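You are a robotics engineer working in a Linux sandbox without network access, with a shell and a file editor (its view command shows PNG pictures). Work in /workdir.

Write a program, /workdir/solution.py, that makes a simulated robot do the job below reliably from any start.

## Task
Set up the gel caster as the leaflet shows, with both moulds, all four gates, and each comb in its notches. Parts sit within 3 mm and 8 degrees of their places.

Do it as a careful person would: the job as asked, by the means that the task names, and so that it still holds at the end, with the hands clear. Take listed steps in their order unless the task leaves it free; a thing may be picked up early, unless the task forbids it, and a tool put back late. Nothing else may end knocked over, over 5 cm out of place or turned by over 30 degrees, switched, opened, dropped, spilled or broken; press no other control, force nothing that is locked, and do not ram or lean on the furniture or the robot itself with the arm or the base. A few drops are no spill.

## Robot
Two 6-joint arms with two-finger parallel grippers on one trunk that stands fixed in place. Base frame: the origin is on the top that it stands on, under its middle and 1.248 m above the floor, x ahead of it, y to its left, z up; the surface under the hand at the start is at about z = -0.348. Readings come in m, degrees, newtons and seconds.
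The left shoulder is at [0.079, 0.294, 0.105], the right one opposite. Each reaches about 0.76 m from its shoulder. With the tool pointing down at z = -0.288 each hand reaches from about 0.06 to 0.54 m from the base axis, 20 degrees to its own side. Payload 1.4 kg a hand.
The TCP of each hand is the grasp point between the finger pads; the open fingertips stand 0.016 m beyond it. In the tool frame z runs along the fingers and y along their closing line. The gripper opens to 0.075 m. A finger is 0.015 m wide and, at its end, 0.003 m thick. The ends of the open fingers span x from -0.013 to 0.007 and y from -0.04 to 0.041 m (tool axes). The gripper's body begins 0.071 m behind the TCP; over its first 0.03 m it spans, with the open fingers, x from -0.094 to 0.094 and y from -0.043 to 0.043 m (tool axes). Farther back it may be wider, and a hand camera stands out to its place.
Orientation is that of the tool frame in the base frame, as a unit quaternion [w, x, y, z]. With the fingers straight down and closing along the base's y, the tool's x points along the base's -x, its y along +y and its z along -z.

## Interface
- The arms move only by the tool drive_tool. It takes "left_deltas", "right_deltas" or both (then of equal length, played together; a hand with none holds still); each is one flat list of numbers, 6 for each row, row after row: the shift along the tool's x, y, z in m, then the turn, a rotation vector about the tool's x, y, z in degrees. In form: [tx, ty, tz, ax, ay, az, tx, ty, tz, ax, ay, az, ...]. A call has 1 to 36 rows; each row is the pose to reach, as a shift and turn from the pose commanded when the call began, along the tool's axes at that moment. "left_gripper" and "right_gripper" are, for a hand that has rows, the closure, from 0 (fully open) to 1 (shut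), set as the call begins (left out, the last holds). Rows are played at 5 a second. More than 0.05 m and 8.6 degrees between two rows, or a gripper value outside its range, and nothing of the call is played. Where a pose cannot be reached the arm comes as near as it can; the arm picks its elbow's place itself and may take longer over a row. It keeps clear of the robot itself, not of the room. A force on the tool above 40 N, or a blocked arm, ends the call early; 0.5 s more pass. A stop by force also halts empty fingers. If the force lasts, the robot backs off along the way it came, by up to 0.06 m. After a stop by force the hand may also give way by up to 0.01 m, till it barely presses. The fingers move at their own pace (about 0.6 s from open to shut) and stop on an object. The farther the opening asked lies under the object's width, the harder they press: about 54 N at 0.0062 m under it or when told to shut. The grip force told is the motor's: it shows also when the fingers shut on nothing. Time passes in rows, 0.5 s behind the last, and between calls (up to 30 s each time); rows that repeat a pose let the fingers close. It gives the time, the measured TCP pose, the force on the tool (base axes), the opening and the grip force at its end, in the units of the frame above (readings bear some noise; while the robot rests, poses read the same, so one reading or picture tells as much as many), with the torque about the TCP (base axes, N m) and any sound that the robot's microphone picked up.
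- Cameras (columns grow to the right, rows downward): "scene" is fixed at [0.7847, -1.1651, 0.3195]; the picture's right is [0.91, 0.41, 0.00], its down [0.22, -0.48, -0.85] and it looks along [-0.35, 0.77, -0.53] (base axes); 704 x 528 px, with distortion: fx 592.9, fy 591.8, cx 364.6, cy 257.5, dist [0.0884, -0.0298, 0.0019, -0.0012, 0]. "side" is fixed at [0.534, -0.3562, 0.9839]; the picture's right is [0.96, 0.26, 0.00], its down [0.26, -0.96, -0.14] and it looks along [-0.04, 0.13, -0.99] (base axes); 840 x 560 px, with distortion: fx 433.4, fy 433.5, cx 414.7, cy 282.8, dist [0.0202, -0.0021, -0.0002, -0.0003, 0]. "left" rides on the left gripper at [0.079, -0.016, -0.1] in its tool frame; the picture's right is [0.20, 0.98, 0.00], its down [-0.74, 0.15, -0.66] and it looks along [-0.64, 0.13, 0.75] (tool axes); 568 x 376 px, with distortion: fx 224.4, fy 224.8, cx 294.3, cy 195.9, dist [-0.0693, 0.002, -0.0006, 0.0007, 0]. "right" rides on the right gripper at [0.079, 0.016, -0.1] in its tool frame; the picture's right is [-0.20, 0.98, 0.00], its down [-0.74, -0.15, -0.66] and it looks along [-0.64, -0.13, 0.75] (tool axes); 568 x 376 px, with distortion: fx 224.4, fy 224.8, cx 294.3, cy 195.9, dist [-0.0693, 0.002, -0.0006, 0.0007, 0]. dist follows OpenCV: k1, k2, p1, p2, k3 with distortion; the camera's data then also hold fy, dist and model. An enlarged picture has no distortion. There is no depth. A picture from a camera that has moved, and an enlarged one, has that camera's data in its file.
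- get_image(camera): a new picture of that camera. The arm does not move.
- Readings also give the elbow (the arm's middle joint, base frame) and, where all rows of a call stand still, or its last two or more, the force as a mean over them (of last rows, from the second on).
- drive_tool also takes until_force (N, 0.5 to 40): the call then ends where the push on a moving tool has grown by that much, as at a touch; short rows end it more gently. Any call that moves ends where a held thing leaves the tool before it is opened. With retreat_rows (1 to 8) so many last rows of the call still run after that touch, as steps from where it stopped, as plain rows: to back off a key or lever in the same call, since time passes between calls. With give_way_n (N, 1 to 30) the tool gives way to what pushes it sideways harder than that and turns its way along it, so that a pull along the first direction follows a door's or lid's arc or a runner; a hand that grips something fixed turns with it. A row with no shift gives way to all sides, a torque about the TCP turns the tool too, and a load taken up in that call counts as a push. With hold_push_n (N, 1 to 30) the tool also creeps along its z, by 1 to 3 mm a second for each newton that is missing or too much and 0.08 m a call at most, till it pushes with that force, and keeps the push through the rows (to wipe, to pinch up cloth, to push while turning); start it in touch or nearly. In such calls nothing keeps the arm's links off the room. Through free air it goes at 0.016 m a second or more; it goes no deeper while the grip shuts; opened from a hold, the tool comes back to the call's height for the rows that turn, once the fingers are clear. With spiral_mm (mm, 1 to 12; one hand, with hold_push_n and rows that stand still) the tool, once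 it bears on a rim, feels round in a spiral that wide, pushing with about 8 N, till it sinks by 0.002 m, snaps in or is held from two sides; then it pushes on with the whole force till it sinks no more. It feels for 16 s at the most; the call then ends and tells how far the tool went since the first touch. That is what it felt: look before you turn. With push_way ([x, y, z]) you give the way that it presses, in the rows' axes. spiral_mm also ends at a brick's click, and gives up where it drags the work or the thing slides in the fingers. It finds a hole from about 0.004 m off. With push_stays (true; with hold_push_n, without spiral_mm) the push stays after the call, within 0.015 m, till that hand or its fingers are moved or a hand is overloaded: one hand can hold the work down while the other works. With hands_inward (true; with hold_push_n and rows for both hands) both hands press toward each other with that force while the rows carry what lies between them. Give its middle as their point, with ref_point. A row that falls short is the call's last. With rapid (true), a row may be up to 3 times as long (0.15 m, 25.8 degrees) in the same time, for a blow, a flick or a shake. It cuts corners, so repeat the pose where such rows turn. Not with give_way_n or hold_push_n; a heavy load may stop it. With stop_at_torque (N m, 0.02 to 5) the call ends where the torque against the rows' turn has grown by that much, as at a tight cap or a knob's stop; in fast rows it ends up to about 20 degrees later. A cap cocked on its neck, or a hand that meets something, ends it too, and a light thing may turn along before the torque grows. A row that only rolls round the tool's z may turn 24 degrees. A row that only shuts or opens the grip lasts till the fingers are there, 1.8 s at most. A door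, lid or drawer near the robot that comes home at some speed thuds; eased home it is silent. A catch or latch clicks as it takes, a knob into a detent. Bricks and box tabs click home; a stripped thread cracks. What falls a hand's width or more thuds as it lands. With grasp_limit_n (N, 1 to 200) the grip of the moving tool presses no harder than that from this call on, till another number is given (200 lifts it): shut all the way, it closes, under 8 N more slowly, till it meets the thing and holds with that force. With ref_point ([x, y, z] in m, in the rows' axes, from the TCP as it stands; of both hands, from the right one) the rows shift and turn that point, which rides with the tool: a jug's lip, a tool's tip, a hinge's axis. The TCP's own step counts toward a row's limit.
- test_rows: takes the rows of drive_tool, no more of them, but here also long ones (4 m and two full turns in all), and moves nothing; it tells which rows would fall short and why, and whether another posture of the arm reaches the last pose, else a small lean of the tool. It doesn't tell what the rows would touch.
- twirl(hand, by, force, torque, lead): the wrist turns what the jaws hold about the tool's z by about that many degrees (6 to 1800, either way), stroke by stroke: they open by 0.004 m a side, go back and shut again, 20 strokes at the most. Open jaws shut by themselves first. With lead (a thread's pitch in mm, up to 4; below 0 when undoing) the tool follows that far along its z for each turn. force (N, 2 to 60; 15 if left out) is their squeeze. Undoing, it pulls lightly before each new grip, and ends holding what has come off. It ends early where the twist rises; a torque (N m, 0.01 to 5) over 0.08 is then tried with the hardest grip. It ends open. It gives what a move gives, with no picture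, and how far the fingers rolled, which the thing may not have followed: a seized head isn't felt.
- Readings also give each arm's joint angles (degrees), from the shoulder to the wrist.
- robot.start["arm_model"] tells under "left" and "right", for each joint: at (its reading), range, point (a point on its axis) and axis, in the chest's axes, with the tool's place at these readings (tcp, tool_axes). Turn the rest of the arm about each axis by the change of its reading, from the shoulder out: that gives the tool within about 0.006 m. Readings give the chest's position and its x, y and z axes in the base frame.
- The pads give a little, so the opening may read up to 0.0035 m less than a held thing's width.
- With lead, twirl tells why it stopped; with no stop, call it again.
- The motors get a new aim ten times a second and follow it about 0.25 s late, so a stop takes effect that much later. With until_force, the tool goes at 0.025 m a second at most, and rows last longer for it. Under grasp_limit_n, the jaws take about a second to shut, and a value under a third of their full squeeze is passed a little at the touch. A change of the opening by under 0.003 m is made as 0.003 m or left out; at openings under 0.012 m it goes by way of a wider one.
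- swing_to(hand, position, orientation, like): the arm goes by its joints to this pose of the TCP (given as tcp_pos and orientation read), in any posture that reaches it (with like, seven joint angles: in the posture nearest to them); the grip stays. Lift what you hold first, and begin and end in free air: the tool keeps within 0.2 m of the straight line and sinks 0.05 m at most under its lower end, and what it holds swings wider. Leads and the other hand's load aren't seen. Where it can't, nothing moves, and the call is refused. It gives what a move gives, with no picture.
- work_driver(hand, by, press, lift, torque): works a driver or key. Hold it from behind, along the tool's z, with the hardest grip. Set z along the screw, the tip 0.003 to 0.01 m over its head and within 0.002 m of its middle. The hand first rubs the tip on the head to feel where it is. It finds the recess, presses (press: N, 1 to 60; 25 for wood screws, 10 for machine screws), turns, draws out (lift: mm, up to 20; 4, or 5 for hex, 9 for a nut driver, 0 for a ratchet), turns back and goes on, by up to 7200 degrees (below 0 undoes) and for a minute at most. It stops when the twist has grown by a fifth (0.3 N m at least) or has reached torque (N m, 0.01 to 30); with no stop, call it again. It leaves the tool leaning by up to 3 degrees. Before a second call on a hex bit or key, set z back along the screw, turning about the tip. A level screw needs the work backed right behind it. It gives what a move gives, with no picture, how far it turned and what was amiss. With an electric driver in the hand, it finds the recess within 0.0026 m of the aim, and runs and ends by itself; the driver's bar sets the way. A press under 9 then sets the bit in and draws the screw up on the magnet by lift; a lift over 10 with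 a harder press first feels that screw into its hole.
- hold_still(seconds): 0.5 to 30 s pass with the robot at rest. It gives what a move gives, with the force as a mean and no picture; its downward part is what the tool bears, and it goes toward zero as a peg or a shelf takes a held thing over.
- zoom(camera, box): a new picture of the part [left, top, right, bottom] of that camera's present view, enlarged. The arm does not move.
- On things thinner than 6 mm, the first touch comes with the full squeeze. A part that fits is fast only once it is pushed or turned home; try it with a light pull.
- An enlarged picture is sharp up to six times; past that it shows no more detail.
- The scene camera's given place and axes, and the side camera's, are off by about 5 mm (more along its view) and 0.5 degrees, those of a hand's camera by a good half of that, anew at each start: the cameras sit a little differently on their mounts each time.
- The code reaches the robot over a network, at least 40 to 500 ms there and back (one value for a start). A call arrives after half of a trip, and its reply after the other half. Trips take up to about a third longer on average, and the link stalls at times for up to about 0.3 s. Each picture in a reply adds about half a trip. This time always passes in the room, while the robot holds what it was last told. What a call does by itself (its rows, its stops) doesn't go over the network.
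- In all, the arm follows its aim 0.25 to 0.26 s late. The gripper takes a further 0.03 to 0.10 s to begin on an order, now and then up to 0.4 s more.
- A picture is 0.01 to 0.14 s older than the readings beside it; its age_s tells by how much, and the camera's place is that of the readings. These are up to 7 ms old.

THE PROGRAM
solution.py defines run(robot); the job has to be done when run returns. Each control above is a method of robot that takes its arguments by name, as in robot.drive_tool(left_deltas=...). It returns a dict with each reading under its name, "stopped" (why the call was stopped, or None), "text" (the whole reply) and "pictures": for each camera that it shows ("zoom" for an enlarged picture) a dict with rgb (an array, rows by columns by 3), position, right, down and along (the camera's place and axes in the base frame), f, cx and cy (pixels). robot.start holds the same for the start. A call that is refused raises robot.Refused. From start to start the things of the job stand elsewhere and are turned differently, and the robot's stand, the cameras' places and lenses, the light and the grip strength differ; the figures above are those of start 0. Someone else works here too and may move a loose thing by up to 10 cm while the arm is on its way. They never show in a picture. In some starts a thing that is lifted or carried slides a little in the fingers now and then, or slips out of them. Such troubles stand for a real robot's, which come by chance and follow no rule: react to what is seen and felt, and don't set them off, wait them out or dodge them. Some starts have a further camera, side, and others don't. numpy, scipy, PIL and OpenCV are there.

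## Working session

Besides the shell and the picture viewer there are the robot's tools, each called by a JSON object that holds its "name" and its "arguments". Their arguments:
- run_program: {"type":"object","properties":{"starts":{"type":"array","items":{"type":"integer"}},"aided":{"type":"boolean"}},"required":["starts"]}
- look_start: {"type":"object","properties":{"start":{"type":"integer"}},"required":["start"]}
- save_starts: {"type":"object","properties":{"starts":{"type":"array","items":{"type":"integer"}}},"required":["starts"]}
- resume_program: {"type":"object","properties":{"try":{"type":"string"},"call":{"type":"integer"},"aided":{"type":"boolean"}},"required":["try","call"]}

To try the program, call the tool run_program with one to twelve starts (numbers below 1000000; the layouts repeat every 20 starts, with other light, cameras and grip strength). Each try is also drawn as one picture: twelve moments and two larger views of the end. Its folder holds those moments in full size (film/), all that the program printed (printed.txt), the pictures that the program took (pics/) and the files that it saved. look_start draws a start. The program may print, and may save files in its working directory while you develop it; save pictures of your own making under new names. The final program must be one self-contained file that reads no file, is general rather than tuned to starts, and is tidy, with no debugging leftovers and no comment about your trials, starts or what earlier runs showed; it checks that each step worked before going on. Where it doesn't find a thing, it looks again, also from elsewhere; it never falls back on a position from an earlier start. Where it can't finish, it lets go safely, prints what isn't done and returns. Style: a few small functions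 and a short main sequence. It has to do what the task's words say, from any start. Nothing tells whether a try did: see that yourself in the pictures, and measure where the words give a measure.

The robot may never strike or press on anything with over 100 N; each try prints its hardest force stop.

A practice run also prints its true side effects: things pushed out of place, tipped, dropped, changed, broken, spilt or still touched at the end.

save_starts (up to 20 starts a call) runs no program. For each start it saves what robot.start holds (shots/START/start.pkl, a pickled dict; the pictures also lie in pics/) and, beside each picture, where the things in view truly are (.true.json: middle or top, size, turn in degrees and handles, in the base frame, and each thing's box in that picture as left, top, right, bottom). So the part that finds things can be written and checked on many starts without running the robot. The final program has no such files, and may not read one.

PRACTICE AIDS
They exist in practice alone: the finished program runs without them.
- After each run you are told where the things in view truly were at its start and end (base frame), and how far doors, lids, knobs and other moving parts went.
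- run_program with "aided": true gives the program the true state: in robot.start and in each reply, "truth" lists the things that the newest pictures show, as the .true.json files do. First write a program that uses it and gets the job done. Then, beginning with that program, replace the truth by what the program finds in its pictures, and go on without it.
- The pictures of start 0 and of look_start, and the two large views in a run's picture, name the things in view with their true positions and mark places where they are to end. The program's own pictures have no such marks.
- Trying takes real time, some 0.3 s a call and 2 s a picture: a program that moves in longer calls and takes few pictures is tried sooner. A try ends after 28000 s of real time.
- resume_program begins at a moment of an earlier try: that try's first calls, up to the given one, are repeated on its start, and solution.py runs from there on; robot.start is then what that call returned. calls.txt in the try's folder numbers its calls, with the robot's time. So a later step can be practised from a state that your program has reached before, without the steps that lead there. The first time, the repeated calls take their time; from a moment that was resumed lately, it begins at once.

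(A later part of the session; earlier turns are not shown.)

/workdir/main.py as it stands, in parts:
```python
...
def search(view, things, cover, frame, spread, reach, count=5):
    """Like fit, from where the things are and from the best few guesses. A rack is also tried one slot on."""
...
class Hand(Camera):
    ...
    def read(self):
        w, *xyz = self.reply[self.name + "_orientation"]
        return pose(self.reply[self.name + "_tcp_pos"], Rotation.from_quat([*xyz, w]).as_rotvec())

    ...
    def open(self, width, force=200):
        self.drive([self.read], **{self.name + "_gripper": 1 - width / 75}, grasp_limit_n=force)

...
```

```bash
cd /workdir && for d in runs/033_*; do echo "== $d"; ls $d | tr '\n' ' '; echo; ls $d/pics | wc -l; head -40 $d/printed.txt | cut -c1-200; done; df -h /workdir | tail -1
```

```text
== runs/033_start620
C01.jpg C02.jpg C03.jpg C04.jpg C05.jpg C06.jpg C07.jpg C08.jpg C09.jpg C10.jpg C11.jpg C12.jpg C13.jpg C14.jpg C15.jpg C16.jpg C17.jpg C18.jpg C19.jpg C20.jpg C21.jpg C22.jpg C23.jpg C24.jpg C25.jpg L001.jpg L001.pkl L002.jpg L002.pkl L003.jpg L003.pkl L004.jpg L004.pkl L005.jpg L005.pkl L006.jpg L006.pkl L007.jpg L007.pkl L008.jpg L008.pkl L009.jpg L009.pkl L010.jpg L010.pkl L011.jpg L011.pkl L012.jpg L012.pkl L013.jpg L013.pkl L014.jpg L014.pkl L015.jpg L015.pkl L016.jpg L016.pkl L017.jpg L017.pkl L018.jpg L018.pkl L019.jpg L019.pkl L020.jpg L020.pkl L021.jpg L021.pkl L022.jpg L022.pkl L023.jpg L023.pkl L024.jpg L024.pkl L025.jpg L025.pkl L026.jpg L026.pkl L027.jpg L027.pkl L027_up.jpg L028.jpg L028.pkl L029.jpg L029.pkl L030.jpg L030.pkl L031.jpg L031.pkl L032.jpg L032.pkl L033.jpg L033.pkl L034.jpg L034.pkl L035.jpg L035.pkl L036.jpg L036.pkl L037.jpg L037.pkl L038.jpg L038.pkl L039.jpg L039.pkl L040.jpg L040.pkl L041.jpg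 L041.pkl L042.jpg L042.pkl L043.jpg L043.pkl L043_up.jpg L044.jpg L044.pkl L045.jpg L045.pkl L046.jpg L046.pkl L047.jpg L047.pkl L047_up.jpg L048.jpg L048.pkl L049.jpg L049.pkl L050.jpg L050.pkl L051.jpg L051.pkl L052.jpg L052.pkl calls.txt film film.png log.txt pics printed.txt solution.py 
236
Stopped: the gate rack is nowhere to be seen.
Not in place: gate, gate, coarse comb, fine comb, fine comb, coarse comb
notes ['#176 find gate rack', 'refined gate rack 0.66>0.70']
looks 52 min score 0.57 median 0.77 real 617 cpu 123
== runs/033_start621
C01.jpg C02.jpg C03.jpg C04.jpg C05.jpg D1.pkl L001.jpg L001.pkl L002.jpg L002.pkl L003.jpg L003.pkl L004.jpg L004.pkl L005.jpg L005.pkl L006.jpg L006.pkl L007.jpg L007.pkl L008.jpg L008.pkl L009.jpg L009.pkl L010.jpg L010.pkl L011.jpg L011.pkl L012.jpg L012.pkl L013.jpg L013.pkl L014.jpg L014.pkl L015.jpg L015.pkl L016.jpg L016.pkl L017.jpg L017.pkl L018.jpg L018.pkl L019.jpg L019.pkl L020.jpg L020.pkl L021.jpg L021.pkl L022.jpg L022.pkl L023.jpg L023.pkl L024.jpg L024.pkl L025.jpg L025.pkl L025_up.jpg L026.jpg L026.pkl L027.jpg L027.pkl L028.jpg L028.pkl L029.jpg L029.pkl L030.jpg L030.pkl L031.jpg L031.pkl L032.jpg L032.pkl L033.jpg L033.pkl L034.jpg L034.pkl L035.jpg L035.pkl L036.jpg L036.pkl L037.jpg L037.pkl L037_up.jpg L038.jpg L038.pkl L039.jpg L039.pkl L040.jpg L040.pkl L041.jpg L041.pkl L041_up.jpg L042.jpg L042.pkl L043.jpg L043.pkl L044.jpg L044.pkl L045.jpg L045.pkl L046.jpg L046.pkl L046_up.jpg L047.jpg L047.pkl L048.jpg L048.pkl L049.jpg L049.pkl L050.jpg L050.pkl L051.jpg L051.pkl L052.jpg L052.pkl L053.jpg L053.pkl L054.jpg L054.pkl L055.jpg L055.pkl L056.jpg L056.pkl L056_up.jpg L057.jpg L057.pkl L058.jpg L058.pkl L059.jpg L059.pkl L060.jpg L060.pkl L061.jpg L061.pkl L061_up.jpg L062.jpg L062.pkl L063.jpg L063.pkl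 L064.jpg L064.pkl L065.jpg L065.pkl L066.jpg L066.pkl L067.jpg L067.pkl L068.jpg L068.pkl L069.jpg L069.pkl L070.jpg L070.pkl L071.jpg L071.pkl L072.jpg L072.pkl L073.jpg L073.pkl L074.jpg L074.pkl L075.jpg L075.pkl L076.jpg L076.pkl L077.jpg L077.pkl L077_up.jpg L078.jpg L078.pkl L079.jpg L079.pkl L080.jpg L080.pkl L081.jpg L081.pkl L082.jpg L082.pkl L082_up.jpg L083.jpg L083.pkl L084.jpg L084.pkl L085.jpg L085.pkl L086.jpg L086.pkl L087.jpg L087.pkl L088.jpg L088.pkl L089.jpg L089.pkl L090.jpg L090.pkl L091.jpg L091.pkl L092.jpg L092.pkl L093.jpg L093.pkl L094.jpg L094.pkl L095.jpg L095.pkl L096.jpg L096.pkl L097.jpg L097.pkl L098.jpg L098.pkl L099.jpg L099.pkl L100.jpg L100.pkl L101.jpg L101.pkl L102.jpg L102.pkl L103.jpg L103.pkl L104.jpg L104.pkl L105.jpg L105.pkl L106.jpg L106.pkl L107.jpg L107.pkl L108.jpg L108.pkl L109.jpg L109.pkl L110.jpg L110.pkl L111.jpg L111.pkl L112.jpg L112.pkl L113.jpg L113.pkl L113_up.jpg L114.jpg L114.pkl L115.jpg L115.pkl L116.jpg L116.pkl L117.jpg L117.pkl L118.jpg L118.pkl L119.jpg L119.pkl L120.jpg L120.pkl L121.jpg L121.pkl L122.jpg L122.pkl L123.jpg L123.pkl L124.jpg L124.pkl L125.jpg L125.pkl L126.jpg L126.pkl L127.jpg L127.pkl L128.jpg L128.pkl L128_up.jpg L129.jpg L129.pkl L130.jpg L130.pkl L131.jpg L131.pkl L132.jpg L132.pkl L133.jpg L133.pkl L134.jpg L134.pkl L135.jpg L135.pkl L136.jpg L136.pkl calls.txt film film.png log.txt pics printed.txt solution.py 
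366
The gel caster is set up.
notes ['refined caster 0.68>0.74', '#296 jam fine comb', '#312 jam fine comb', 'refined caster 0.64>0.68']
looks 136 min score 0.65 median 0.74 real 1140 cpu 181
== runs/033_start624
C01.jpg C02.jpg C03.jpg C04.jpg C05.jpg C06.jpg D1.pkl D2.pkl L001.jpg L001.pkl L002.jpg L002.pkl L003.jpg L003.pkl L004.jpg L004.pkl L005.jpg L005.pkl L006.jpg L006.pkl L007.jpg L007.pkl L008.jpg L008.pkl L009.jpg L009.pkl L010.jpg L010.pkl L011.jpg L011.pkl L012.jpg L012.pkl L013.jpg L013.pkl L014.jpg L014.pkl L015.jpg L015.pkl L016.jpg L016.pkl L017.jpg L017.pkl L018.jpg L018.pkl L019.jpg L019.pkl L020.jpg L020.pkl L021.jpg L021.pkl L022.jpg L022.pkl L023.jpg L023.pkl L024.jpg L024.pkl L025.jpg L025.pkl L025_up.jpg L026.jpg L026.pkl L027.jpg L027.pkl L028.jpg L028.pkl L029.jpg L029.pkl L030.jpg L030.pkl L031.jpg L031.pkl L031_up.jpg L032.jpg L032.pkl L033.jpg L033.pkl L034.jpg L034.pkl L035.jpg L035.pkl L036.jpg L036.pkl L037.jpg L037.pkl L038.jpg L038.pkl L039.jpg L039.pkl L040.jpg L040.pkl L041.jpg L041.pkl L042.jpg L042.pkl L042_up.jpg L043.jpg L043.pkl L044.jpg L044.pkl L045.jpg L045.pkl L046.jpg L046.pkl L047.jpg L047.pkl L048.jpg L048.pkl L049.jpg L049.pkl L050.jpg L050.pkl L051.jpg L051.pkl L052.jpg L052.pkl L053.jpg L053.pkl L054.jpg L054.pkl L054_up.jpg L055.jpg L055.pkl L056.jpg L056.pkl L057.jpg L057.pkl L058.jpg L058.pkl L059.jpg L059.pkl L059_up.jpg L060.jpg L060.pkl L061.jpg L061.pkl L062.jpg L062.pkl L063.jpg L063.pkl L063_up.jpg L064.jpg L064.pkl L065.jpg L065.pkl L066.jpg L066.pkl L067.jpg L067.pkl L068.jpg L068.pkl L069.jpg L069.pkl L070.jpg L070.pkl L071.jpg L071.pkl L072.jpg L072.pkl L073.jpg L073.pkl L074.jpg L074.pkl L074_up.jpg L075.jpg L075.pkl L076.jpg L076.pkl L077.jpg L077.pkl L078.jpg L078.pkl L078_up.jpg L079.jpg L079.pkl L080.jpg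 L080.pkl L081.jpg L081.pkl L082.jpg L082.pkl L083.jpg L083.pkl L084.jpg L084.pkl L085.jpg L085.pkl L086.jpg L086.pkl L087.jpg L087.pkl L088.jpg L088.pkl L089.jpg L089.pkl L089_up.jpg L090.jpg L090.pkl L091.jpg L091.pkl calls.txt film film.png log.txt pics printed.txt solution.py 
288
Stopped: no hand reaches a comb and its place.
Not in place: coarse comb, fine comb
notes ['refined gate rack 0.68>0.71', 'refined gate rack 0.62>0.70', 'refined gate rack 0.66>0.70']
looks 91 min score 0.66 median 0.74 real 882 cpu 146
== runs/033_start626
C01.jpg C02.jpg C03.jpg C04.jpg C05.jpg D1.pkl D2.pkl D3.pkl L001.jpg L001.pkl L002.jpg L002.pkl L003.jpg L003.pkl L004.jpg L004.pkl L005.jpg L005.pkl L006.jpg L006.pkl L007.jpg L007.pkl L008.jpg L008.pkl L009.jpg L009.pkl L010.jpg L010.pkl L011.jpg L011.pkl L012.jpg L012.pkl L013.jpg L013.pkl L014.jpg L014.pkl L015.jpg L015.pkl L016.jpg L016.pkl L017.jpg L017.pkl L018.jpg L018.pkl L019.jpg L019.pkl L020.jpg L020.pkl L021.jpg L021.pkl L022.jpg L022.pkl L023.jpg L023.pkl L024.jpg L024.pkl L025.jpg L025.pkl L025_up.jpg L026.jpg L026.pkl L027.jpg L027.pkl L028.jpg L028.pkl L029.jpg L029.pkl L030.jpg L030.pkl L031.jpg L031.pkl L031_up.jpg L032.jpg L032.pkl L033.jpg L033.pkl L034.jpg L034.pkl L035.jpg L035.pkl L035_up.jpg L036.jpg L036.pkl L037.jpg L037.pkl L038.jpg L038.pkl L039.jpg L039.pkl L040.jpg L040.pkl L040_up.jpg L041.jpg L041.pkl L042.jpg L042.pkl L043.jpg L043.pkl L044.jpg L044.pkl L045.jpg L045.pkl L046.jpg L046.pkl L046_up.jpg L047.jpg L047.pkl L048.jpg L048.pkl L049.jpg L049.pkl L050.jpg L050.pkl L051.jpg L051.pkl L051_up.jpg L052.jpg L052.pkl L053.jpg L053.pkl calls.txt film film.png log.txt pics printed.txt solution.py 
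216
Stopped: the right hand does not get where it should.
Not in place: coarse comb, fine comb, coarse comb
notes ['#122 heard: thud', '#223 right hand out of reach, approached as far as the arm c', '#224 right hand out of reach, approached as far as the arm c', '#225 right hand out of reach, approached as 
looks 53 min score 0.58 median 0.73 real 674 cpu 119
== runs/033_start628
C01.jpg C02.jpg C03.jpg C04.jpg C05.jpg C06.jpg C07.jpg C08.jpg C09.jpg C10.jpg C100.jpg C101.jpg C102.jpg C103.jpg C104.jpg C105.jpg C106.jpg C107.jpg C108.jpg C109.jpg C11.jpg C110.jpg C111.jpg C112.jpg C113.jpg C114.jpg C115.jpg C116.jpg C117.jpg C118.jpg C119.jpg C12.jpg C120.jpg C121.jpg C122.jpg C123.jpg C124.jpg C125.jpg C126.jpg C127.jpg C128.jpg C129.jpg C13.jpg C14.jpg C15.jpg C16.jpg C17.jpg C18.jpg C19.jpg C20.jpg C21.jpg C22.jpg C23.jpg C24.jpg C25.jpg C26.jpg C27.jpg C28.jpg C29.jpg C30.jpg C31.jpg C32.jpg C33.jpg C34.jpg C35.jpg C36.jpg C37.jpg C38.jpg C39.jpg C40.jpg C41.jpg C42.jpg C43.jpg C44.jpg C45.jpg C46.jpg C47.jpg C48.jpg C49.jpg C50.jpg C51.jpg C52.jpg C53.jpg C54.jpg C55.jpg C56.jpg C57.jpg C58.jpg C59.jpg C60.jpg C61.jpg C62.jpg C63.jpg C64.jpg C65.jpg C66.jpg C67.jpg C68.jpg C69.jpg C70.jpg C71.jpg C72.jpg C73.jpg C74.jpg C75.jpg C76.jpg C77.jpg C78.jpg C79.jpg C80.jpg C81.jpg C82.jpg C83.jpg C84.jpg C85.jpg C86.jpg C87.jpg C88.jpg C89.jpg C90.jpg C91.jpg C92.jpg C93.jpg C94.jpg C95.jpg C96.jpg C97.jpg C98.jpg C99.jpg L001.jpg L001.pkl L002.jpg L002.pkl L003.jpg L003.pkl L004.jpg L004.pkl L005.jpg L005.pkl L006.jpg L006.pkl L007.jpg L007.pkl L008.jpg L008.pkl L009.jpg L009.pkl L010.jpg L010.pkl L011.jpg L011.pkl L012.jpg L012.pkl L013.jpg L013.pkl L014.jpg L014.pkl L015.jpg L015.pkl L016.jpg L016.pkl L017.jpg L017.pkl L018.jpg L018.pkl L019.jpg L019.pkl L020.jpg L020.pkl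 L021.jpg L021.pkl L022.jpg L022.pkl L023.jpg L023.pkl L024.jpg L024.pkl L025.jpg L025.pkl L025_up.jpg L026.jpg L026.pkl L027.jpg L027.pkl L028.jpg L028.pkl L029.jpg L029.pkl L030.jpg L030.pkl L031.jpg L031.pkl L032.jpg L032.pkl L033.jpg L033.pkl L034.jpg L034.pkl L035.jpg L035.pkl L036.jpg L036.pkl L036_up.jpg L037.jpg L037.pkl L038.jpg L038.pkl L039.jpg L039.pkl L040.jpg L040.pkl L041.jpg L041.pkl L042.jpg L042.pkl L043.jpg L043.pkl L044.jpg L044.pkl L045.jpg L045.pkl L046.jpg L046.pkl L047.jpg L047.pkl L047_up.jpg L048.jpg L048.pkl L049.jpg L049.pkl L050.jpg L050.pkl L051.jpg L051.pkl L052.jpg L052.pkl L053.jpg L053.pkl L054.jpg L054.pkl L055.jpg L055.pkl L056.jpg L056.pkl L057.jpg L057.pkl L058.jpg L058.pkl L059.jpg L059.pkl L060.jpg L060.pkl L061.jpg L061.pkl L062.jpg L062.pkl L063.jpg L063.pkl L064.jpg L064.pkl calls.txt film film.png log.txt pics printed.txt solution.py 
620
Stopped: the gates keep going astray.
Not in place: gate, gate, coarse comb, fine comb, fine comb, coarse comb
notes ['#163 heard: thud', '#171 find gate rack', '#219 find gate rack', '#256 find gate rack', '#293 find gate rack', '#330 find gate rack', '#376 find gate rack', '#421 find gate rack']
looks 64 min score 0.44 median 0.74 real 1393 cpu 402
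== runs/033_start629
C01.jpg C02.jpg C03.jpg C04.jpg C05.jpg C06.jpg C07.jpg C08.jpg C09.jpg C10.jpg C11.jpg C12.jpg C13.jpg C14.jpg C15.jpg L001.jpg L001.pkl L002.jpg L002.pkl L003.jpg L003.pkl L004.jpg L004.pkl L005.jpg L005.pkl L006.jpg L006.pkl L007.jpg L007.pkl L008.jpg L008.pkl L009.jpg L009.pkl L010.jpg L010.pkl L011.jpg L011.pkl L012.jpg L012.pkl L013.jpg L013.pkl L014.jpg L014.pkl L015.jpg L015.pkl L016.jpg L016.pkl L017.jpg L017.pkl L018.jpg L018.pkl L019.jpg L019.pkl L020.jpg L020.pkl L021.jpg L021.pkl L022.jpg L022.pkl L023.jpg L023.pkl L024.jpg L024.pkl L025.jpg L025.pkl L025_up.jpg L026.jpg L026.pkl L027.jpg L027.pkl L028.jpg L028.pkl L029.jpg L029.pkl L030.jpg L030.pkl L031.jpg L031.pkl L032.jpg L032.pkl L033.jpg L033.pkl L034.jpg L034.pkl L035.jpg L035.pkl L036.jpg L036.pkl L037.jpg L037.pkl L038.jpg L038.pkl L038_up.jpg L039.jpg L039.pkl L040.jpg L040.pkl L041.jpg L041.pkl L042.jpg L042.pkl L043.jpg L043.pkl L044.jpg L044.pkl L045.jpg L045.pkl L046.jpg L046.pkl L047.jpg L047.pkl L048.jpg L048.pkl L049.jpg L049.pkl L050.jpg L050.pkl L051.jpg L051.pkl L052.jpg L052.pkl L053.jpg L053.pkl L054.jpg L054.pkl L055.jpg L055.pkl L056.jpg L056.pkl L057.jpg L057.pkl L058.jpg L058.pkl L059.jpg L059.pkl L060.jpg L060.pkl L061.jpg L061.pkl L062.jpg L062.pkl L063.jpg L063.pkl L064.jpg L064.pkl L065.jpg L065.pkl L066.jpg L066.pkl L067.jpg L067.pkl L068.jpg L068.pkl L069.jpg L069.pkl calls.txt film film.png log.txt pics printed.txt solution.py 
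304
Stopped: the gates keep going astray.
Not in place: gate, gate, gate, coarse comb, fine comb, fine comb, coarse comb
notes ['#145 find caster', '#159 find caster', '#175 find caster', '#189 find caster', '#203 find caster', '#217 find caster', '#231 find caster', '#245 find caster']
looks 69 min score 0.56 median 0.75 real 985 cpu 251
== runs/033_start630
C01.jpg C02.jpg C03.jpg C04.jpg C05.jpg C06.jpg C07.jpg C08.jpg C09.jpg C10.jpg C11.jpg C12.jpg C13.jpg C14.jpg C15.jpg C16.jpg C17.jpg C18.jpg C19.jpg C20.jpg C21.jpg C22.jpg C23.jpg C24.jpg C25.jpg C26.jpg C27.jpg C28.jpg C29.jpg C30.jpg C31.jpg C32.jpg C33.jpg C34.jpg C35.jpg C36.jpg C37.jpg C38.jpg C39.jpg C40.jpg C41.jpg C42.jpg C43.jpg C44.jpg C45.jpg C46.jpg C47.jpg C48.jpg C49.jpg C50.jpg C51.jpg C52.jpg C53.jpg C54.jpg C55.jpg C56.jpg C57.jpg C58.jpg C59.jpg C60.jpg C61.jpg C62.jpg C63.jpg C64.jpg C65.jpg C66.jpg C67.jpg C68.jpg C69.jpg C70.jpg C71.jpg C72.jpg C73.jpg C74.jpg C75.jpg C76.jpg D1.pkl D2.pkl D3.pkl L001.jpg L001.pkl L002.jpg L002.pkl L003.jpg L003.pkl L004.jpg L004.pkl L005.jpg L005.pkl L006.jpg L006.pkl L007.jpg L007.pkl L008.jpg L008.pkl L009.jpg L009.pkl L010.jpg L010.pkl L011.jpg L011.pkl L012.jpg L012.pkl L013.jpg L013.pkl L014.jpg L014.pkl L015.jpg L015.pkl L016.jpg L016.pkl L017.jpg L017.pkl L018.jpg L018.pkl L019.jpg L019.pkl L020.jpg L020.pkl L021.jpg L021.pkl L022.jpg L022.pkl L023.jpg L023.pkl L024.jpg L024.pkl L025.jpg L025.pkl L026.jpg L026.pkl L027.jpg L027.pkl L028.jpg L028.pkl L028_up.jpg L029.jpg L029.pkl L030.jpg L030.pkl L031.jpg L031.pkl L032.jpg L032.pkl L033.jpg L033.pkl L034.jpg L034.pkl L035.jpg L035.pkl L036.jpg L036.pkl L037.jpg L037.pkl L038.jpg L038.pkl L039.jpg L039.pkl L040.jpg L040.pkl L041.jpg L041.pkl L041_up.jpg L042.jpg L042.pkl L043.jpg L043.pkl L044.jpg L044.pkl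 L045.jpg L045.pkl L046.jpg L046.pkl L046_up.jpg L047.jpg L047.pkl L048.jpg L048.pkl L049.jpg L049.pkl L050.jpg L050.pkl L051.jpg L051.pkl L052.jpg L052.pkl L053.jpg L053.pkl L054.jpg L054.pkl L055.jpg L055.pkl L056.jpg L056.pkl L057.jpg L057.pkl L058.jpg L058.pkl L059.jpg L059.pkl L060.jpg L060.pkl L061.jpg L061.pkl L062.jpg L062.pkl L063.jpg L063.pkl L064.jpg L064.pkl L065.jpg L065.pkl L066.jpg L066.pkl L067.jpg L067.pkl L068.jpg L068.pkl L069.jpg L069.pkl L070.jpg L070.pkl L070_up.jpg L071.jpg L071.pkl L072.jpg L072.pkl L073.jpg L073.pkl L074.jpg L074.pkl L075.jpg L075.pkl L076.jpg L076.pkl L077.jpg L077.pkl L078.jpg L078.pkl L079.jpg L079.pkl L080.jpg L080.pkl L081.jpg L081.pkl L081_up.jpg L082.jpg L082.pkl L083.jpg L083.pkl L084.jpg L084.pkl L085.jpg L085.pkl L086.jpg L086.pkl L087.jpg L087.pkl L087_up.jpg L088.jpg L088.pkl L089.jpg L089.pkl L090.jpg L090.pkl L091.jpg L091.pkl L092.jpg L092.pkl L092_up.jpg L093.jpg L093.pkl L094.jpg L094.pkl L095.jpg L095.pkl L096.jpg L096.pkl L097.jpg L097.pkl L098.jpg L098.pkl L098_up.jpg L099.jpg L099.pkl L100.jpg L100.pkl L101.jpg L101.pkl L102.jpg L102.pkl L103.jpg L103.pkl L104.jpg L104.pkl L105.jpg L105.pkl L106.jpg L106.pkl L107.jpg L107.pkl L108.jpg L108.pkl L109.jpg L109.pkl L110.jpg L110.pkl L111.jpg L111.pkl L112.jpg L112.pkl L113.jpg L113.pkl L114.jpg L114.pkl L115.jpg L115.pkl L116.jpg L116.pkl L117.jpg L117.pkl L118.jpg L118.pkl L119.jpg L119.pkl L120.jpg L120.pkl L121.jpg L121.pkl L122.jpg L122.pkl L123.jpg L123.pkl L124.jpg L124.pkl L125.jpg L125.pkl L126.jpg L126.pkl L127.jpg L127.pkl calls.txt film film.png log.txt pics printed.txt solution.py 
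618
Stopped: the combs keep going astray.
Not in place: fine comb, fine comb
notes ['refined gate rack 0.67>0.73', 'refined gate rack 0.68>0.72', '#171 jam gate', '#181 jam gate', '#248 heard: thud', 'refined caster 0.66>0.70', '#340 find comb rack', '#356 find comb rack']
looks 127 min score 0.00 median 0.72 real 1472 cpu 361
== runs/033_start632
C01.jpg C02.jpg C03.jpg C04.jpg C05.jpg C06.jpg C07.jpg C08.jpg C09.jpg C10.jpg C11.jpg C12.jpg C13.jpg D1.pkl L001.jpg L001.pkl L002.jpg L002.pkl L003.jpg L003.pkl L004.jpg L004.pkl L005.jpg L005.pkl L006.jpg L006.pkl L007.jpg L007.pkl L008.jpg L008.pkl L009.jpg L009.pkl L010.jpg L010.pkl L011.jpg L011.pkl L012.jpg L012.pkl L013.jpg L013.pkl L014.jpg L014.pkl L015.jpg L015.pkl L016.jpg L016.pkl L017.jpg L017.pkl L018.jpg L018.pkl L019.jpg L019.pkl L020.jpg L020.pkl L021.jpg L021.pkl L022.jpg L022.pkl L023.jpg L023.pkl L024.jpg L024.pkl L025.jpg L025.pkl L026.jpg L026.pkl L027.jpg L027.pkl L027_up.jpg L028.jpg L028.pkl L029.jpg L029.pkl L030.jpg L030.pkl L031.jpg L031.pkl L032.jpg L032.pkl L033.jpg L033.pkl L033_up.jpg L034.jpg L034.pkl L035.jpg L035.pkl L036.jpg L036.pkl L037.jpg L037.pkl L038.jpg L038.pkl L039.jpg L039.pkl L040.jpg L040.pkl L041.jpg L041.pkl L042.jpg L042.pkl L043.jpg L043.pkl L044.jpg L044.pkl L045.jpg L045.pkl L046.jpg L046.pkl L046_up.jpg L047.jpg L047.pkl L048.jpg L048.pkl L049.jpg L049.pkl L050.jpg L050.pkl L051.jpg L051.pkl L052.jpg L052.pkl L053.jpg L053.pkl L054.jpg L054.pkl L055.jpg L055.pkl L056.jpg L056.pkl L057.jpg L057.pkl L058.jpg L058.pkl L058_up.jpg L059.jpg L059.pkl L060.jpg L060.pkl L061.jpg L061.pkl L062.jpg L062.pkl L063.jpg L063.pkl L063_up.jpg L064.jpg L064.pkl L065.jpg L065.pkl L066.jpg L066.pkl L067.jpg L067.pkl L068.jpg L068.pkl L069.jpg L069.pkl L070.jpg L070.pkl L071.jpg L071.pkl L072.jpg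 L072.pkl L073.jpg L073.pkl L074.jpg L074.pkl L075.jpg L075.pkl L075_up.jpg L076.jpg L076.pkl L077.jpg L077.pkl L078.jpg L078.pkl L079.jpg L079.pkl L080.jpg L080.pkl L081.jpg L081.pkl L082.jpg L082.pkl L083.jpg L083.pkl L084.jpg L084.pkl L085.jpg L085.pkl L086.jpg L086.pkl L087.jpg L087.pkl L087_up.jpg L088.jpg L088.pkl L089.jpg L089.pkl L090.jpg L090.pkl L091.jpg L091.pkl L092.jpg L092.pkl L092_up.jpg L093.jpg L093.pkl L094.jpg L094.pkl L095.jpg L095.pkl L096.jpg L096.pkl L097.jpg L097.pkl L098.jpg L098.pkl L099.jpg L099.pkl L100.jpg L100.pkl L101.jpg L101.pkl L102.jpg L102.pkl L103.jpg L103.pkl L104.jpg L104.pkl L105.jpg L105.pkl L106.jpg L106.pkl L107.jpg L107.pkl L108.jpg L108.pkl L109.jpg L109.pkl L110.jpg L110.pkl L111.jpg L111.pkl calls.txt film film.png log.txt pics printed.txt solution.py 
384
Stopped: the combs keep going astray.
Not in place: fine comb
notes ['refined caster 0.67>0.73', 'refined caster 0.68>0.76', 'refined caster 0.66>0.69', '#310 find comb rack', '#322 find comb rack', '#336 find comb rack', '#349 find comb rack', '#363 find comb r
looks 111 min score 0.55 median 0.73 real 1084 cpu 215
== runs/033_start633
C01.jpg C02.jpg C03.jpg C04.jpg C05.jpg L001.jpg L001.pkl L002.jpg L002.pkl L003.jpg L003.pkl L004.jpg L004.pkl L005.jpg L005.pkl L006.jpg L006.pkl L007.jpg L007.pkl L008.jpg L008.pkl L009.jpg L009.pkl L010.jpg L010.pkl L011.jpg L011.pkl L012.jpg L012.pkl L013.jpg L013.pkl L014.jpg L014.pkl L015.jpg L015.pkl L016.jpg L016.pkl L017.jpg L017.pkl L018.jpg L018.pkl L019.jpg L019.pkl L020.jpg L020.pkl L021.jpg L021.pkl L022.jpg L022.pkl L023.jpg L023.pkl L024.jpg L024.pkl L025.jpg L025.pkl L026.jpg L026.pkl L027.jpg L027.pkl L028.jpg L028.pkl L029.jpg L029.pkl L030.jpg L030.pkl L030_up.jpg L031.jpg L031.pkl L032.jpg L032.pkl calls.txt film film.png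 log.txt pics printed.txt solution.py 
128
Stopped: the left hand does not get where it should.
Not in place: gate, gate, gate, gate, coarse comb, fine comb, fine comb, coarse comb
notes ['#120 left hand out of reach, approached as far as the arm ca', '#121 left hand out of reach, approached as far as the arm ca', '#122 left hand out of reach, approached as far as the arm ca', '
looks 32 min score 0.44 median 0.75 real 439 cpu 82
== runs/033_start639
C01.jpg C02.jpg C03.jpg C04.jpg C05.jpg C06.jpg C07.jpg C08.jpg C09.jpg C10.jpg C11.jpg C12.jpg C13.jpg C14.jpg C15.jpg C16.jpg L001.jpg L001.pkl L002.jpg L002.pkl L003.jpg L003.pkl L004.jpg L004.pkl L005.jpg L005.pkl L006.jpg L006.pkl L007.jpg L007.pkl L008.jpg L008.pkl L009.jpg L009.pkl L010.jpg L010.pkl L011.jpg L011.pkl L012.jpg L012.pkl L013.jpg L013.pkl L014.jpg L014.pkl L015.jpg L015.pkl L016.jpg L016.pkl L017.jpg L017.pkl L018.jpg L018.pkl L019.jpg L019.pkl L020.jpg L020.pkl L021.jpg L021.pkl L022.jpg L022.pkl L023.jpg L023.pkl L024.jpg L024.pkl L025.jpg L025.pkl L026.jpg L026.pkl L026_up.jpg L027.jpg L027.pkl L028.jpg L028.pkl L029.jpg L029.pkl L030.jpg L030.pkl L031.jpg L031.pkl L032.jpg L032.pkl L033.jpg L033.pkl L034.jpg L034.pkl L035.jpg L035.pkl L036.jpg L036.pkl L037.jpg L037.pkl L037_up.jpg L038.jpg L038.pkl L039.jpg L039.pkl L040.jpg L040.pkl L041.jpg L041.pkl L042.jpg L042.pkl L043.jpg L043.pkl L044.jpg L044.pkl L045.jpg L045.pkl L046.jpg L046.pkl L047.jpg L047.pkl L048.jpg L048.pkl L048_up.jpg L049.jpg L049.pkl L050.jpg L050.pkl L051.jpg L051.pkl L052.jpg L052.pkl L052_up.jpg L053.jpg L053.pkl L054.jpg L054.pkl L055.jpg L055.pkl L056.jpg L056.pkl L057.jpg L057.pkl L058.jpg L058.pkl L059.jpg L059.pkl L060.jpg L060.pkl L061.jpg L061.pkl L062.jpg L062.pkl L063.jpg L063.pkl L063_up.jpg L064.jpg L064.pkl L065.jpg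 L065.pkl L066.jpg L066.pkl L067.jpg L067.pkl L068.jpg L068.pkl L069.jpg L069.pkl L070.jpg L070.pkl L071.jpg L071.pkl L072.jpg L072.pkl L073.jpg L073.pkl L074.jpg L074.pkl L075.jpg L075.pkl L076.jpg L076.pkl L077.jpg L077.pkl L078.jpg L078.pkl L079.jpg L079.pkl L080.jpg L080.pkl L081.jpg L081.pkl L082.jpg L082.pkl L083.jpg L083.pkl L084.jpg L084.pkl L085.jpg L085.pkl L086.jpg L086.pkl L087.jpg L087.pkl L088.jpg L088.pkl L089.jpg L089.pkl L090.jpg L090.pkl L091.jpg L091.pkl L092.jpg L092.pkl L093.jpg L093.pkl L094.jpg L094.pkl L095.jpg L095.pkl L096.jpg L096.pkl L097.jpg L097.pkl calls.txt film film.png log.txt pics printed.txt solution.py 
376
Stopped: the combs keep going astray.
Not in place: coarse comb, fine comb, fine comb, coarse comb
notes ['#223 find caster', '#239 find caster', '#255 find caster', '#271 find caster', '#287 find caster', '#303 find caster', '#319 find caster', '#335 find caster']
looks 97 min score 0.63 median 0.75 real 1314 cpu 379
/dev/vda        252G  8.8G   73G  11% /
```

```bash
cd /workdir && cat dbg.py && echo ---- && cat sol_dev.py && echo ---- && cat mont.py | head -30; echo; grep -h -A4 INJECT runs/033_start621/log.txt | cut -c1-220
```

```text
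"""dev wrapper: logging, overlays, truth survey"""
import glob, json, time, pickle, os
import numpy as np, cv2
import main as m
from main import *
np.set_printoptions(formatter={'float':lambda v:'%.1f'%v},linewidth=200)
NAMES={'gel mould':'mould','casting gate':'gate','fine comb':'fine comb','coarse comb':'coarse comb'}
S=dict(drives=[],looks=[],n=0,truth=[],calls=0,save=True)
def true_thing(t):
    kind=NAMES.get(t['name'])
    if kind is None: return None
    dz={'mould':-15,'gate':-17}.get(kind,-5.5)
    return Thing(kind,pose(t['centre'])@at(rz=t['yaw'])@at(z=dz))
def truth_survey(job):
    tr=job.robot.start['truth']; tr=tr['things'] if isinstance(tr,dict) else tr
    parts=[p for p in map(true_thing,tr) if p]
    ms=[p for p in parts if p.kind=='mould']; gs=[p for p in parts if p.kind=='gate']
    C=ms[0].pose.copy(); C[:3,3]=np.mean([p.pose[:3,3] for p in ms],0)
    if (inv(C)@gs[0].pose)[0,3]>0: C=C@at(rz=180)
    job.caster=Thing('caster',C); gr=Thing('gate rack',C@at(-320,10)); cr=Thing('comb rack',C@at(320,10))
    for p in parts:
        if p.kind=='gate': p.base=gr
        elif 'comb' in p.kind: p.base=cr
    job.things=[job.caster,gr,cr]+parts
def draw(view,groups,cover=(),scale=1.5):
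    img=(255*(view.rgb[:,:,::-1]/255.)**0.7).astype(np.uint8); img=cv2.resize(img,None,fx=scale,fy=scale,interpolation=cv2.INTER_CUBIC)
    everything=[t for g in groups for t in g]+list(cover)
    for g,col in zip(groups,((0,0,255),(0,255,0),(255,128,0),(255,0,255))):
        if not g: continue
        P,_=view.edges(g,[t for t in everything if t not in g])
        for u,v in view.project(P):
            x,y=int(round((u+.5)*scale-.5)),int(round((v+.5)*scale-.5)); img[y:y+2,x:x+2]=col
    return img
import builtins
def log(*a):
    with open('log.txt','a') as f: builtins.print(*a,file=f)
def say(*a): log(*a); builtins.print(*a)
class Spy:
    def __init__(s,robot): s.r=robot; s.start=robot.start; s.Refused=robot.Refused
    def __getattr__(s,name):
        f=getattr(s.r,name)
        def g(**kw):
            out=f(**kw); S['calls']+=1
            if out.get('truth'): S['truth']=out['truth']['things'] if isinstance(out['truth'],dict) else out['truth']
            if name=='drive_tool':
                h='left' if 'left_deltas' in kw else 'right'; d=np.reshape(kw[h+'_deltas'],(-1,6))
                extra=[l for l in out['text'].split('\n') if not l.startswith(('left_','right_','time_s','chest','truth')) and 'joints allow' not in l]
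                log(f"   #{S['calls']} t{out['time_s']:.0f} {h[0]} rows {len(d)} d",d[-1]*[1e3,1e3,1e3,1,1,1],'F',np.array(out[h+'_contact_force']),'w %.1f g %.0f'%(out[h+'_grip_width']*1e3,out[h+'_grip_force']),out['stopped'] or '',' '.join(extra)[:300])
                if out['stopped'] or extra: S['notes'].append(f"#{S['calls']} {str(out['stopped'] or ' '.join(extra))[:90]}")
            return out
        return g
def wrap(cls,name,before=None,after=None):
    f=getattr(cls,name)
    def g(*a,**k):
        if before: before(*a,**k)
        out=f(*a,**k)
        if after: after(out,*a,**k)
        return out
    setattr(cls,name,g)
def true_of(kind,P):
    tt=[(norm(p.pose[:3,3]-P[:3,3]),p,t) for t in S['truth'] for p in [true_thing(t)] if p and p.kind==kind]
    if not tt: return ''
    _,p,t=min(tt,key=lambda a:a[0]); T=p.pose if abs(gap(P,p.pose)[5])<90 else p.pose@at(rz=180)
    h={'gate':17,'mould':15}.get(kind,5.5)
    return f" true-est {gap(P@at(z=h),T@at(z=h))[[0,1,2,5]]} tilt {t['tilt']}"
def after_orient(score,hand,view,things,*a,**k):
    S['n']+=1
    log(f" L{S['n']} #{S['calls']} {hand.name[0]} {things[0].kind} sc {score:.2f} corr {np.r_[hand.shift[2]*1e3,Rotation.from_matrix(hand.turn).as_rotvec()[:2]/DEG]} base {twist(things[0].pose)[[0,1,5]]/UNITS[[0,1,5]]}"+(f" hand {gap(S['aim'][0].pose@S['aim'][1],hand.pose)}" if S.get('aim') else ''))
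    S['scores'].append(score)
    pickle.dump(dict(jpg=cv2.imencode('.png',view.rgb)[1],f=view.f,centre=view.centre,cam=view.pose,hand=hand.name,pose=hand.pose,read=hand.read,eye=hand.eye,width=hand.width,held=hand.held and hand.held.kind,grip=getattr(hand,'grip',None),taken=getattr(hand,'taken',None),group=[(t.kind,t.pose) for t in things],truth=S['truth']),open(f"L{S['n']:03d}.pkl",'wb'))
    cv2.imwrite(f"L{S['n']:03d}.jpg",draw(view,[things,[hand.load()] if hand.held else [],hand.fingers()]))
def after_inspect(score,hand,view,cover,*a,**k):
    P=hand.load().pose
    log(f"    held {score:.2f} {gap(goal(),P)} slid {gap(S['taken'],hand.grip)}")
    cv2.imwrite(f"L{S['n']:03d}.jpg",draw(view,[cover,[hand.load()],hand.fingers()]))
def true_base(kind,P):
    if 'world' not in S: return ''
    ts=[t for t in S['world'].things if t.kind==kind]
    g=min((gap(t.pose,P) for t in ts),key=lambda g:norm(g[:3]))
    if kind!='caster': g[5]=(g[5]+90)%180-90
    return str(g[[0,1,2,5]].round().astype(int))
def after_confirm(score,cam,things,guess,level):
    S['c']=S.get('c',0)+1
    line=f" C{S['c']} {cam.name} {things[0].kind} {score} sc {max(S['sc'][-2:]):.2f} vote {S['vote']:.2f} guess {true_base(things[0].kind,guess)} got {true_base(things[0].kind,things[0].pose) if score else ''}"+''.join(t.kind[0] for t in things[1:] if 'comb' in t.kind)
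    (say if S.get('loud') else log)(line)
    cv2.imwrite(f"C{S['c']:02d}.jpg",draw(S['view'],[things],cam.cover(),1))
def after_aslant(o,view,part,cover):
    S['c']=S.get('c',0)+1; P=o[0]@part.pose
    log(f" A{S['c']} sc {o[1]:.2f} {gap(part.pose,P)}")
    pickle.dump(dict(view=view,guess=part.pose,cover=[(t.kind,t.pose) for t in cover],got=P,truth=S['truth']),open(f"A{S['c']:02d}.pkl",'wb'))
    cv2.imwrite(f"A{S['c']:02d}.jpg",draw(view,[[part.moved(o[0])]],cover,1))
def install(truth=True):
    S.update(notes=[],scores=[],t0=time.time(),c0=time.process_time())
    wrap(m.Camera,'picture',after=lambda v,*a:S.update(view=v))
    S['sc']=[]; wrap(m,'search',after=lambda o,*a:S['sc'].append(o[1])); wrap(m,'spot',after=lambda o,*a:S.update(vote=o[0][1])); wrap(m.View,'redness',after=lambda r,v,c,*a:log('    redness %.2f'%r,c.kind))
    wrap(m.Camera,'confirm',after=after_confirm)
    wrap(m,'fit_aslant',after=after_aslant)
    wrap(m.Job,'find_again',before=lambda job,hand,base:(log('FIND',base.kind),S['notes'].append(f"#{S['calls']} find {base.kind}")))
    wrap(m.Hand,'orient',after=after_orient); wrap(m.Hand,'inspect',after=after_inspect)
    wrap(m.Hand,'calibrate',after=lambda sc,h:h.calibrated or S['notes'].append('uncalibrated '+h.name))
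    wrap(m.Job,'measure',after=lambda sc,job,hand,view,part,*a:log(f"    measure {S['sc'][-1]:.2f} {gap(goal(),part.pose)} {sc}"))
    wrap(m.Job,'clings',after=lambda o,job,hand,base,before:(log('    clings',o,base.kind,len(job.group(base)),'stayed %.2f came %.2f'%tuple(S['sc'][-2:])),cv2.imwrite(f"L{S['n']:03d}_up.jpg",draw(S['view'],[job.group(base)],hand.cover(),1)),o and S['notes'].append(f"#{S['calls']} clings")))
    wrap(m.Job,'pick',before=lambda job,hand,part,grip,*a:(S.update(goal=(part.base,inv(part.base.pose)@part.pose),aim=(part,grip)),log('PICK',hand.name,part.kind,part.pose[:3,3]*1e3,'lean %.0f'%np.degrees(np.arcsin(grip[2,0])))))
    wrap(m.Job,'place',before=lambda job,hand,seat,*a:(S.update(goal=(job.caster,seat),taken=hand.taken,aim=None),log('PLACE',hand.name,seat[:3,3]*1e3)))
    wrap(m,'refine',after=lambda o,v,t,c,mo,sc:o[1]>sc and (log('    refined %.2f -> %.2f'%(sc,o[1])),S['notes'].append('refined %s %.2f>%.2f'%(t[0].kind,sc,o[1]))))
    wrap(m.Job,'release',before=lambda job,hand,base,where:(log('RELEASE',base.kind,gap(where,hand.load().pose)),S.update(goal=(base,inv(base.pose)@where))))
    wrap(m.Job,'insert',after=lambda ok,job,hand,*a:ok or (log('JAM'),S['notes'].append(f"#{S['calls']} jam {hand.held.kind}")))
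def goal(): return S['goal'][0].pose@S['goal'][1]
def go(robot,main=None):
    install()
    if 'truth' in robot.start:
        class W: pass
        w=W(); w.robot=robot
        try: truth_survey(w); S['world']=w
        except Exception as e: print('no world',e)
    try: (main or m.run)(Spy(robot))
    except Trouble as e:
        say('TROUBLE',type(e).__name__,e if not isinstance(e,Lost) else e.args[0].kind,'at call',S['calls'])
        for c in ('scene','left','right'): robot.get_image(camera=c)
    say('notes',[n[:60] for n in S['notes'][:8]])
    if S['scores']: say('looks',S['n'],'min score %.2f median %.2f'%(min(S['scores']),np.median(S['scores'])),'real %.0f cpu %.0f'%(time.time()-S['t0'],time.process_time()-S['c0']))
----
import sys; sys.path.insert(0,'/workdir')
import dbg, main
def run(robot):
    dbg.install(truth=True)
    main.run(dbg.Spy(robot))
----
import sys,cv2,numpy as np
def mont(files,out,cols=2,scale=1.0,gamma=1.0):
    ims=[cv2.imread(f) if isinstance(f,str) else f for f in files]
    ims=[cv2.resize(i,None,fx=scale,fy=scale,interpolation=cv2.INTER_AREA if scale<1 else cv2.INTER_CUBIC) for i in ims]
    h=max(i.shape[0] for i in ims); w=max(i.shape[1] for i in ims)
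    rows=(len(ims)+cols-1)//cols
    M=np.zeros((rows*h,cols*w,3),np.uint8)
    for k,i in enumerate(ims):
        if gamma!=1: i=(255*(i/255.)**gamma).astype(np.uint8)
        M[k//cols*h:k//cols*h+i.shape[0],k%cols*w:k%cols*w+i.shape[1]]=i
        if isinstance(files[k],str): cv2.putText(M,files[k].split('/')[-1],(k%cols*w+3,k//cols*h+14),0,0.45,(0,255,255),1)
    cv2.imwrite(out,M)
if __name__=='__main__':
    mont(sys.argv[5:],sys.argv[1],int(sys.argv[2]),float(sys.argv[3]),float(sys.argv[4]))

INJECT gate 1.00 call 136
RELEASE caster [-0.2 -0.3 67.4 0.3 4.2 -0.0]
   #137 t257 r rows 2 d [0.0 -0.0 0.0 0.0 -0.0 0.0] F [0.5 0.4 0.4] w 23.5 g 0  
   #138 t258 r rows 2 d [0.0 -0.0 0.0 0.0 -0.0 0.0] F [-0.2 0.4 1.9] w 23.5 g 0  
 L38 #139 r caster sc 0.70 corr [-1.5 -2.9 0.2] base [342.7 52.8 89.6]
--
INJECT gate 0.96 call 152
RELEASE caster [-6.7 -1.7 68.4 4.1 -3.8 0.2]
   #153 t288 r rows 2 d [0.0 0.0 0.0 0.0 0.0 0.0] F [0.7 0.7 0.4] w 23.5 g 0  
   #154 t289 r rows 2 d [-0.0 0.0 0.0 0.0 -0.0 0.0] F [-0.1 -0.2 0.7] w 23.5 g 0  
 L42 #155 r caster sc 0.67 corr [-1.3 -2.8 1.2] base [348.9 50.6 89.6]
--
INJECT coarse comb 0.09 call 200
RELEASE comb rack [-31.8 -1.1 67.5 3.1 -4.5 0.1]
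   #201 t379 l rows 2 d [0.0 0.0 0.0 -0.0 -0.0 0.0] F [-0.7 -0.6 0.1] w 23.5 g 0  
   #202 t380 l rows 2 d [0.0 0.0 0.0 0.0 0.0 0.0] F [-0.2 0.5 0.8] w 23.5 g 0  
 L57 #203 l comb rack sc 0.75 corr [3.2 -2.2 -1.0] base [344.2 356.7 86.9]
--
INJECT fine comb 0.04 call 264
RELEASE comb rack [-9.7 -5.7 68.0 -4.2 -5.5 0.5]
   #265 t498 l rows 2 d [0.0 0.0 0.0 -0.0 0.0 -0.0] F [-0.5 1.2 0.4] w 23.5 g 0  
   #266 t500 l rows 2 d [0.0 0.0 -0.0 0.0 -0.0 -0.0] F [0.2 0.8 0.4] w 23.5 g 0  
 L78 #267 l comb rack sc 0.74 corr [3.3 -2.6 -1.3] base [338.6 355.5 87.2]
```

View /workdir/start0/pics/000_side.png

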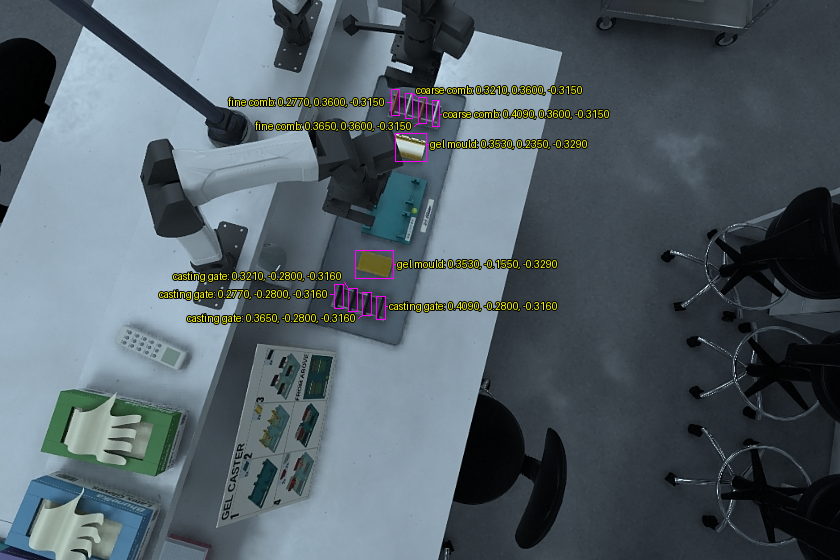

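```bash
cd /workdir && cat > t50.py <<'E'
import re,glob
for f in sorted(glob.glob('runs/033_*/log.txt')):
    L=open(f).read().split('\n')
    for i,l in enumerate(L):
        if l.startswith('INJECT'):
            out=[]
            for k in L[i+1:i+14]:
                if k.startswith(('PICK','FIND','INJECT')): break
                if k.startswith('RELEASE'): out.append(k.split('[')[0][8:])
                if k.startswith(' L'): out.append(k.split()[0]+' '+re.search(r'sc (\S+)',k)[1])
                if 'measure' in k: out.append(k.strip()[8:])
            print(f[14:17],l[7:].split(' call')[0],'|',' | '.join(out))
E
python t50.py; python mont.py v/false.png 2 0.6 1 runs/033_start621/L038.jpg runs/033_start621/L042.jpg runs/033_start621/L057.jpg runs/033_start621/L078.jpg
```

```text
620 gate 0.51 | caster  | L44 0.78 | 0.79 [-0.9 0.0 0.2 -1.6 -0.3 -0.7] True
620 gate 0.32 | gate rack  | L48 0.80 | 0.63 [-0.4 -4.0 3.4 -1.9 5.0 -0.2] True
621 gate 1.00 | caster  | L38 0.70 | 0.71 [-0.9 0.3 0.2 -3.0 -0.6 -0.4] True
621 gate 0.96 | caster  | L42 0.67 | 0.67 [-1.6 -0.3 -0.3 -4.2 0.6 -0.4] True
621 coarse comb 0.09 | comb rack  | L57 0.75 | 0.27 [0.5 1.9 -0.0 -0.0 -0.0 -0.2] False | L58 0.75 | 0.30 [-1.1 -0.8 0.0 -0.0 -0.0 -0.6] False
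621 fine comb 0.04 | comb rack  | L78 0.74 | 0.80 [-4.8 -1.8 8.2 -5.8 11.0 1.2] True
624 gate 0.02 | gate rack  | L26 0.70 | 0.54 [0.6 2.2 0.0 0.0 0.0 -0.1] False | L27 0.69 | 0.48 [-0.8 1.7 0.0 0.0 0.0 -0.3] False
624 gate 0.53 | caster  | L55 0.69 | 0.00 [0.0 0.0 -0.0 0.0 0.0 -0.0] False | L56 0.70 | 0.60 [0.0 0.0 0.0 0.0 -0.0 -0.0] False
624 coarse comb 0.02 | comb rack  | L60 0.75 | 0.81 [-2.9 -0.0 -0.0 -0.3 -0.2 -0.0] True
624 fine comb 0.00 | comb rack  | L75 0.75 | 0.80 [0.1 0.3 0.1 -0.9 0.1 -0.4] True
624 fine comb 0.71 | caster  | L90 0.67 | 0.39 [-0.0 0.0 0.0 -0.0 -0.0 -0.0] False | L91 0.69 | 0.28 [-0.0 0.0 -0.0 -0.0 -0.0 0.0] False
626 gate 0.96 | caster  | L26 0.72 | 0.73 [1.8 -0.3 -0.4 0.8 -0.9 -0.1] True
626 gate 0.55 | caster  | L32 0.68 | 0.78 [-0.2 0.1 -0.0 0.8 -0.0 -0.3] True
626 gate 0.14 | gate rack  | L36 0.75 | 0.53 [-0.3 -4.4 -0.0 -0.0 0.0 -0.3] False | L37 0.76 | 0.54 [0.8 -1.0 -0.0 -0.0 0.0 -0.1] False
626 gate 0.99 | caster  | L41 0.65 | 0.53 [0.0 0.0 0.0 -0.0 -0.0 -0.0] False | L42 0.66 | 0.52 [0.0 -0.0 0.0 0.0 -0.0 -0.0] False
626 fine comb 0.19 | comb rack  | L47 0.81 | 0.64 [-0.4 1.0 -0.0 0.0 -0.0 -0.1] False | L48 0.79 | 0.27 [-0.2 -0.8 0.0 -0.0 0.0 0.0] False
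626 coarse comb 0.97 | caster  | L52 0.60 | 0.51 [0.0 -0.0 0.0 -0.0 0.0 0.0] False | L53 0.58
628 gate 0.27 | gate rack  | L48 0.77 | 0.72 [-4.8 -1.3 3.5 0.6 -1.7 0.5] True
629 gate 0.73 | caster  | L39 0.66 | 0.54 [-1.8 -0.0 0.1 -7.5 -0.3 0.8] True
630 gate 0.03 | gate rack  | L42 0.75 | 0.70 [4.7 -0.8 11.6 5.2 8.5 0.7] True
630 gate 0.43 | gate rack  | L82 0.00 | L83 0.76 | 0.36 [-1.2 -2.1 0.0 -0.0 0.0 0.6] False
630 coarse comb 0.62 | caster  | L88 0.38 | L89 0.70 | 0.24 [0.0 -0.0 0.0 -0.0 -0.0 0.0] False
630 coarse comb 0.67 | caster  | L93 0.69 | 0.40 [0.0 -0.0 0.0 -0.0 0.0 0.0] False | L94 0.66 | 0.29 [0.0 0.0 -0.0 0.0 0.0 -0.0] False
630 fine comb 0.25 | comb rack  | L99 0.76 | 0.75 [7.5 1.5 2.9 0.9 9.4 1.5] True
632 gate 0.58 | caster  | L28 0.74 | 0.00 [0.0 0.0 0.0 0.0 -0.0 -0.0] False | L29 0.77 | 0.68 [0.3 -0.1 -0.0 -0.5 -0.0 0.0] True
632 gate 0.83 | caster  | L59 0.77 | 0.75 [-1.0 0.2 -0.0 0.8 -0.2 -0.2] True
632 fine comb 0.76 | caster  | L88 0.65 | 0.33 [0.0 0.0 0.0 -0.0 0.0 -0.0] False | L89 0.63 | 0.21 [0.0 0.0 0.0 0.0 0.0 0.0] False
632 fine comb 0.06 | comb rack  | L93 0.72 | 0.72 [4.4 1.5 4.9 -6.2 14.2 5.2] True
633 gate 0.88 | caster  | L31 0.44 | L32 0.63 | 0.43 [0.0 0.0 0.0 -0.0 0.0 0.0] False
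639 gate 0.86 | caster  | L49 0.73 | 0.67 [-1.4 -0.7 0.0 1.1 -0.1 -0.7] True
639 coarse comb 0.50 | caster  | L64 0.74 | 0.82 [0.0 3.7 -7.6 -2.1 -5.2 -2.8] True
```

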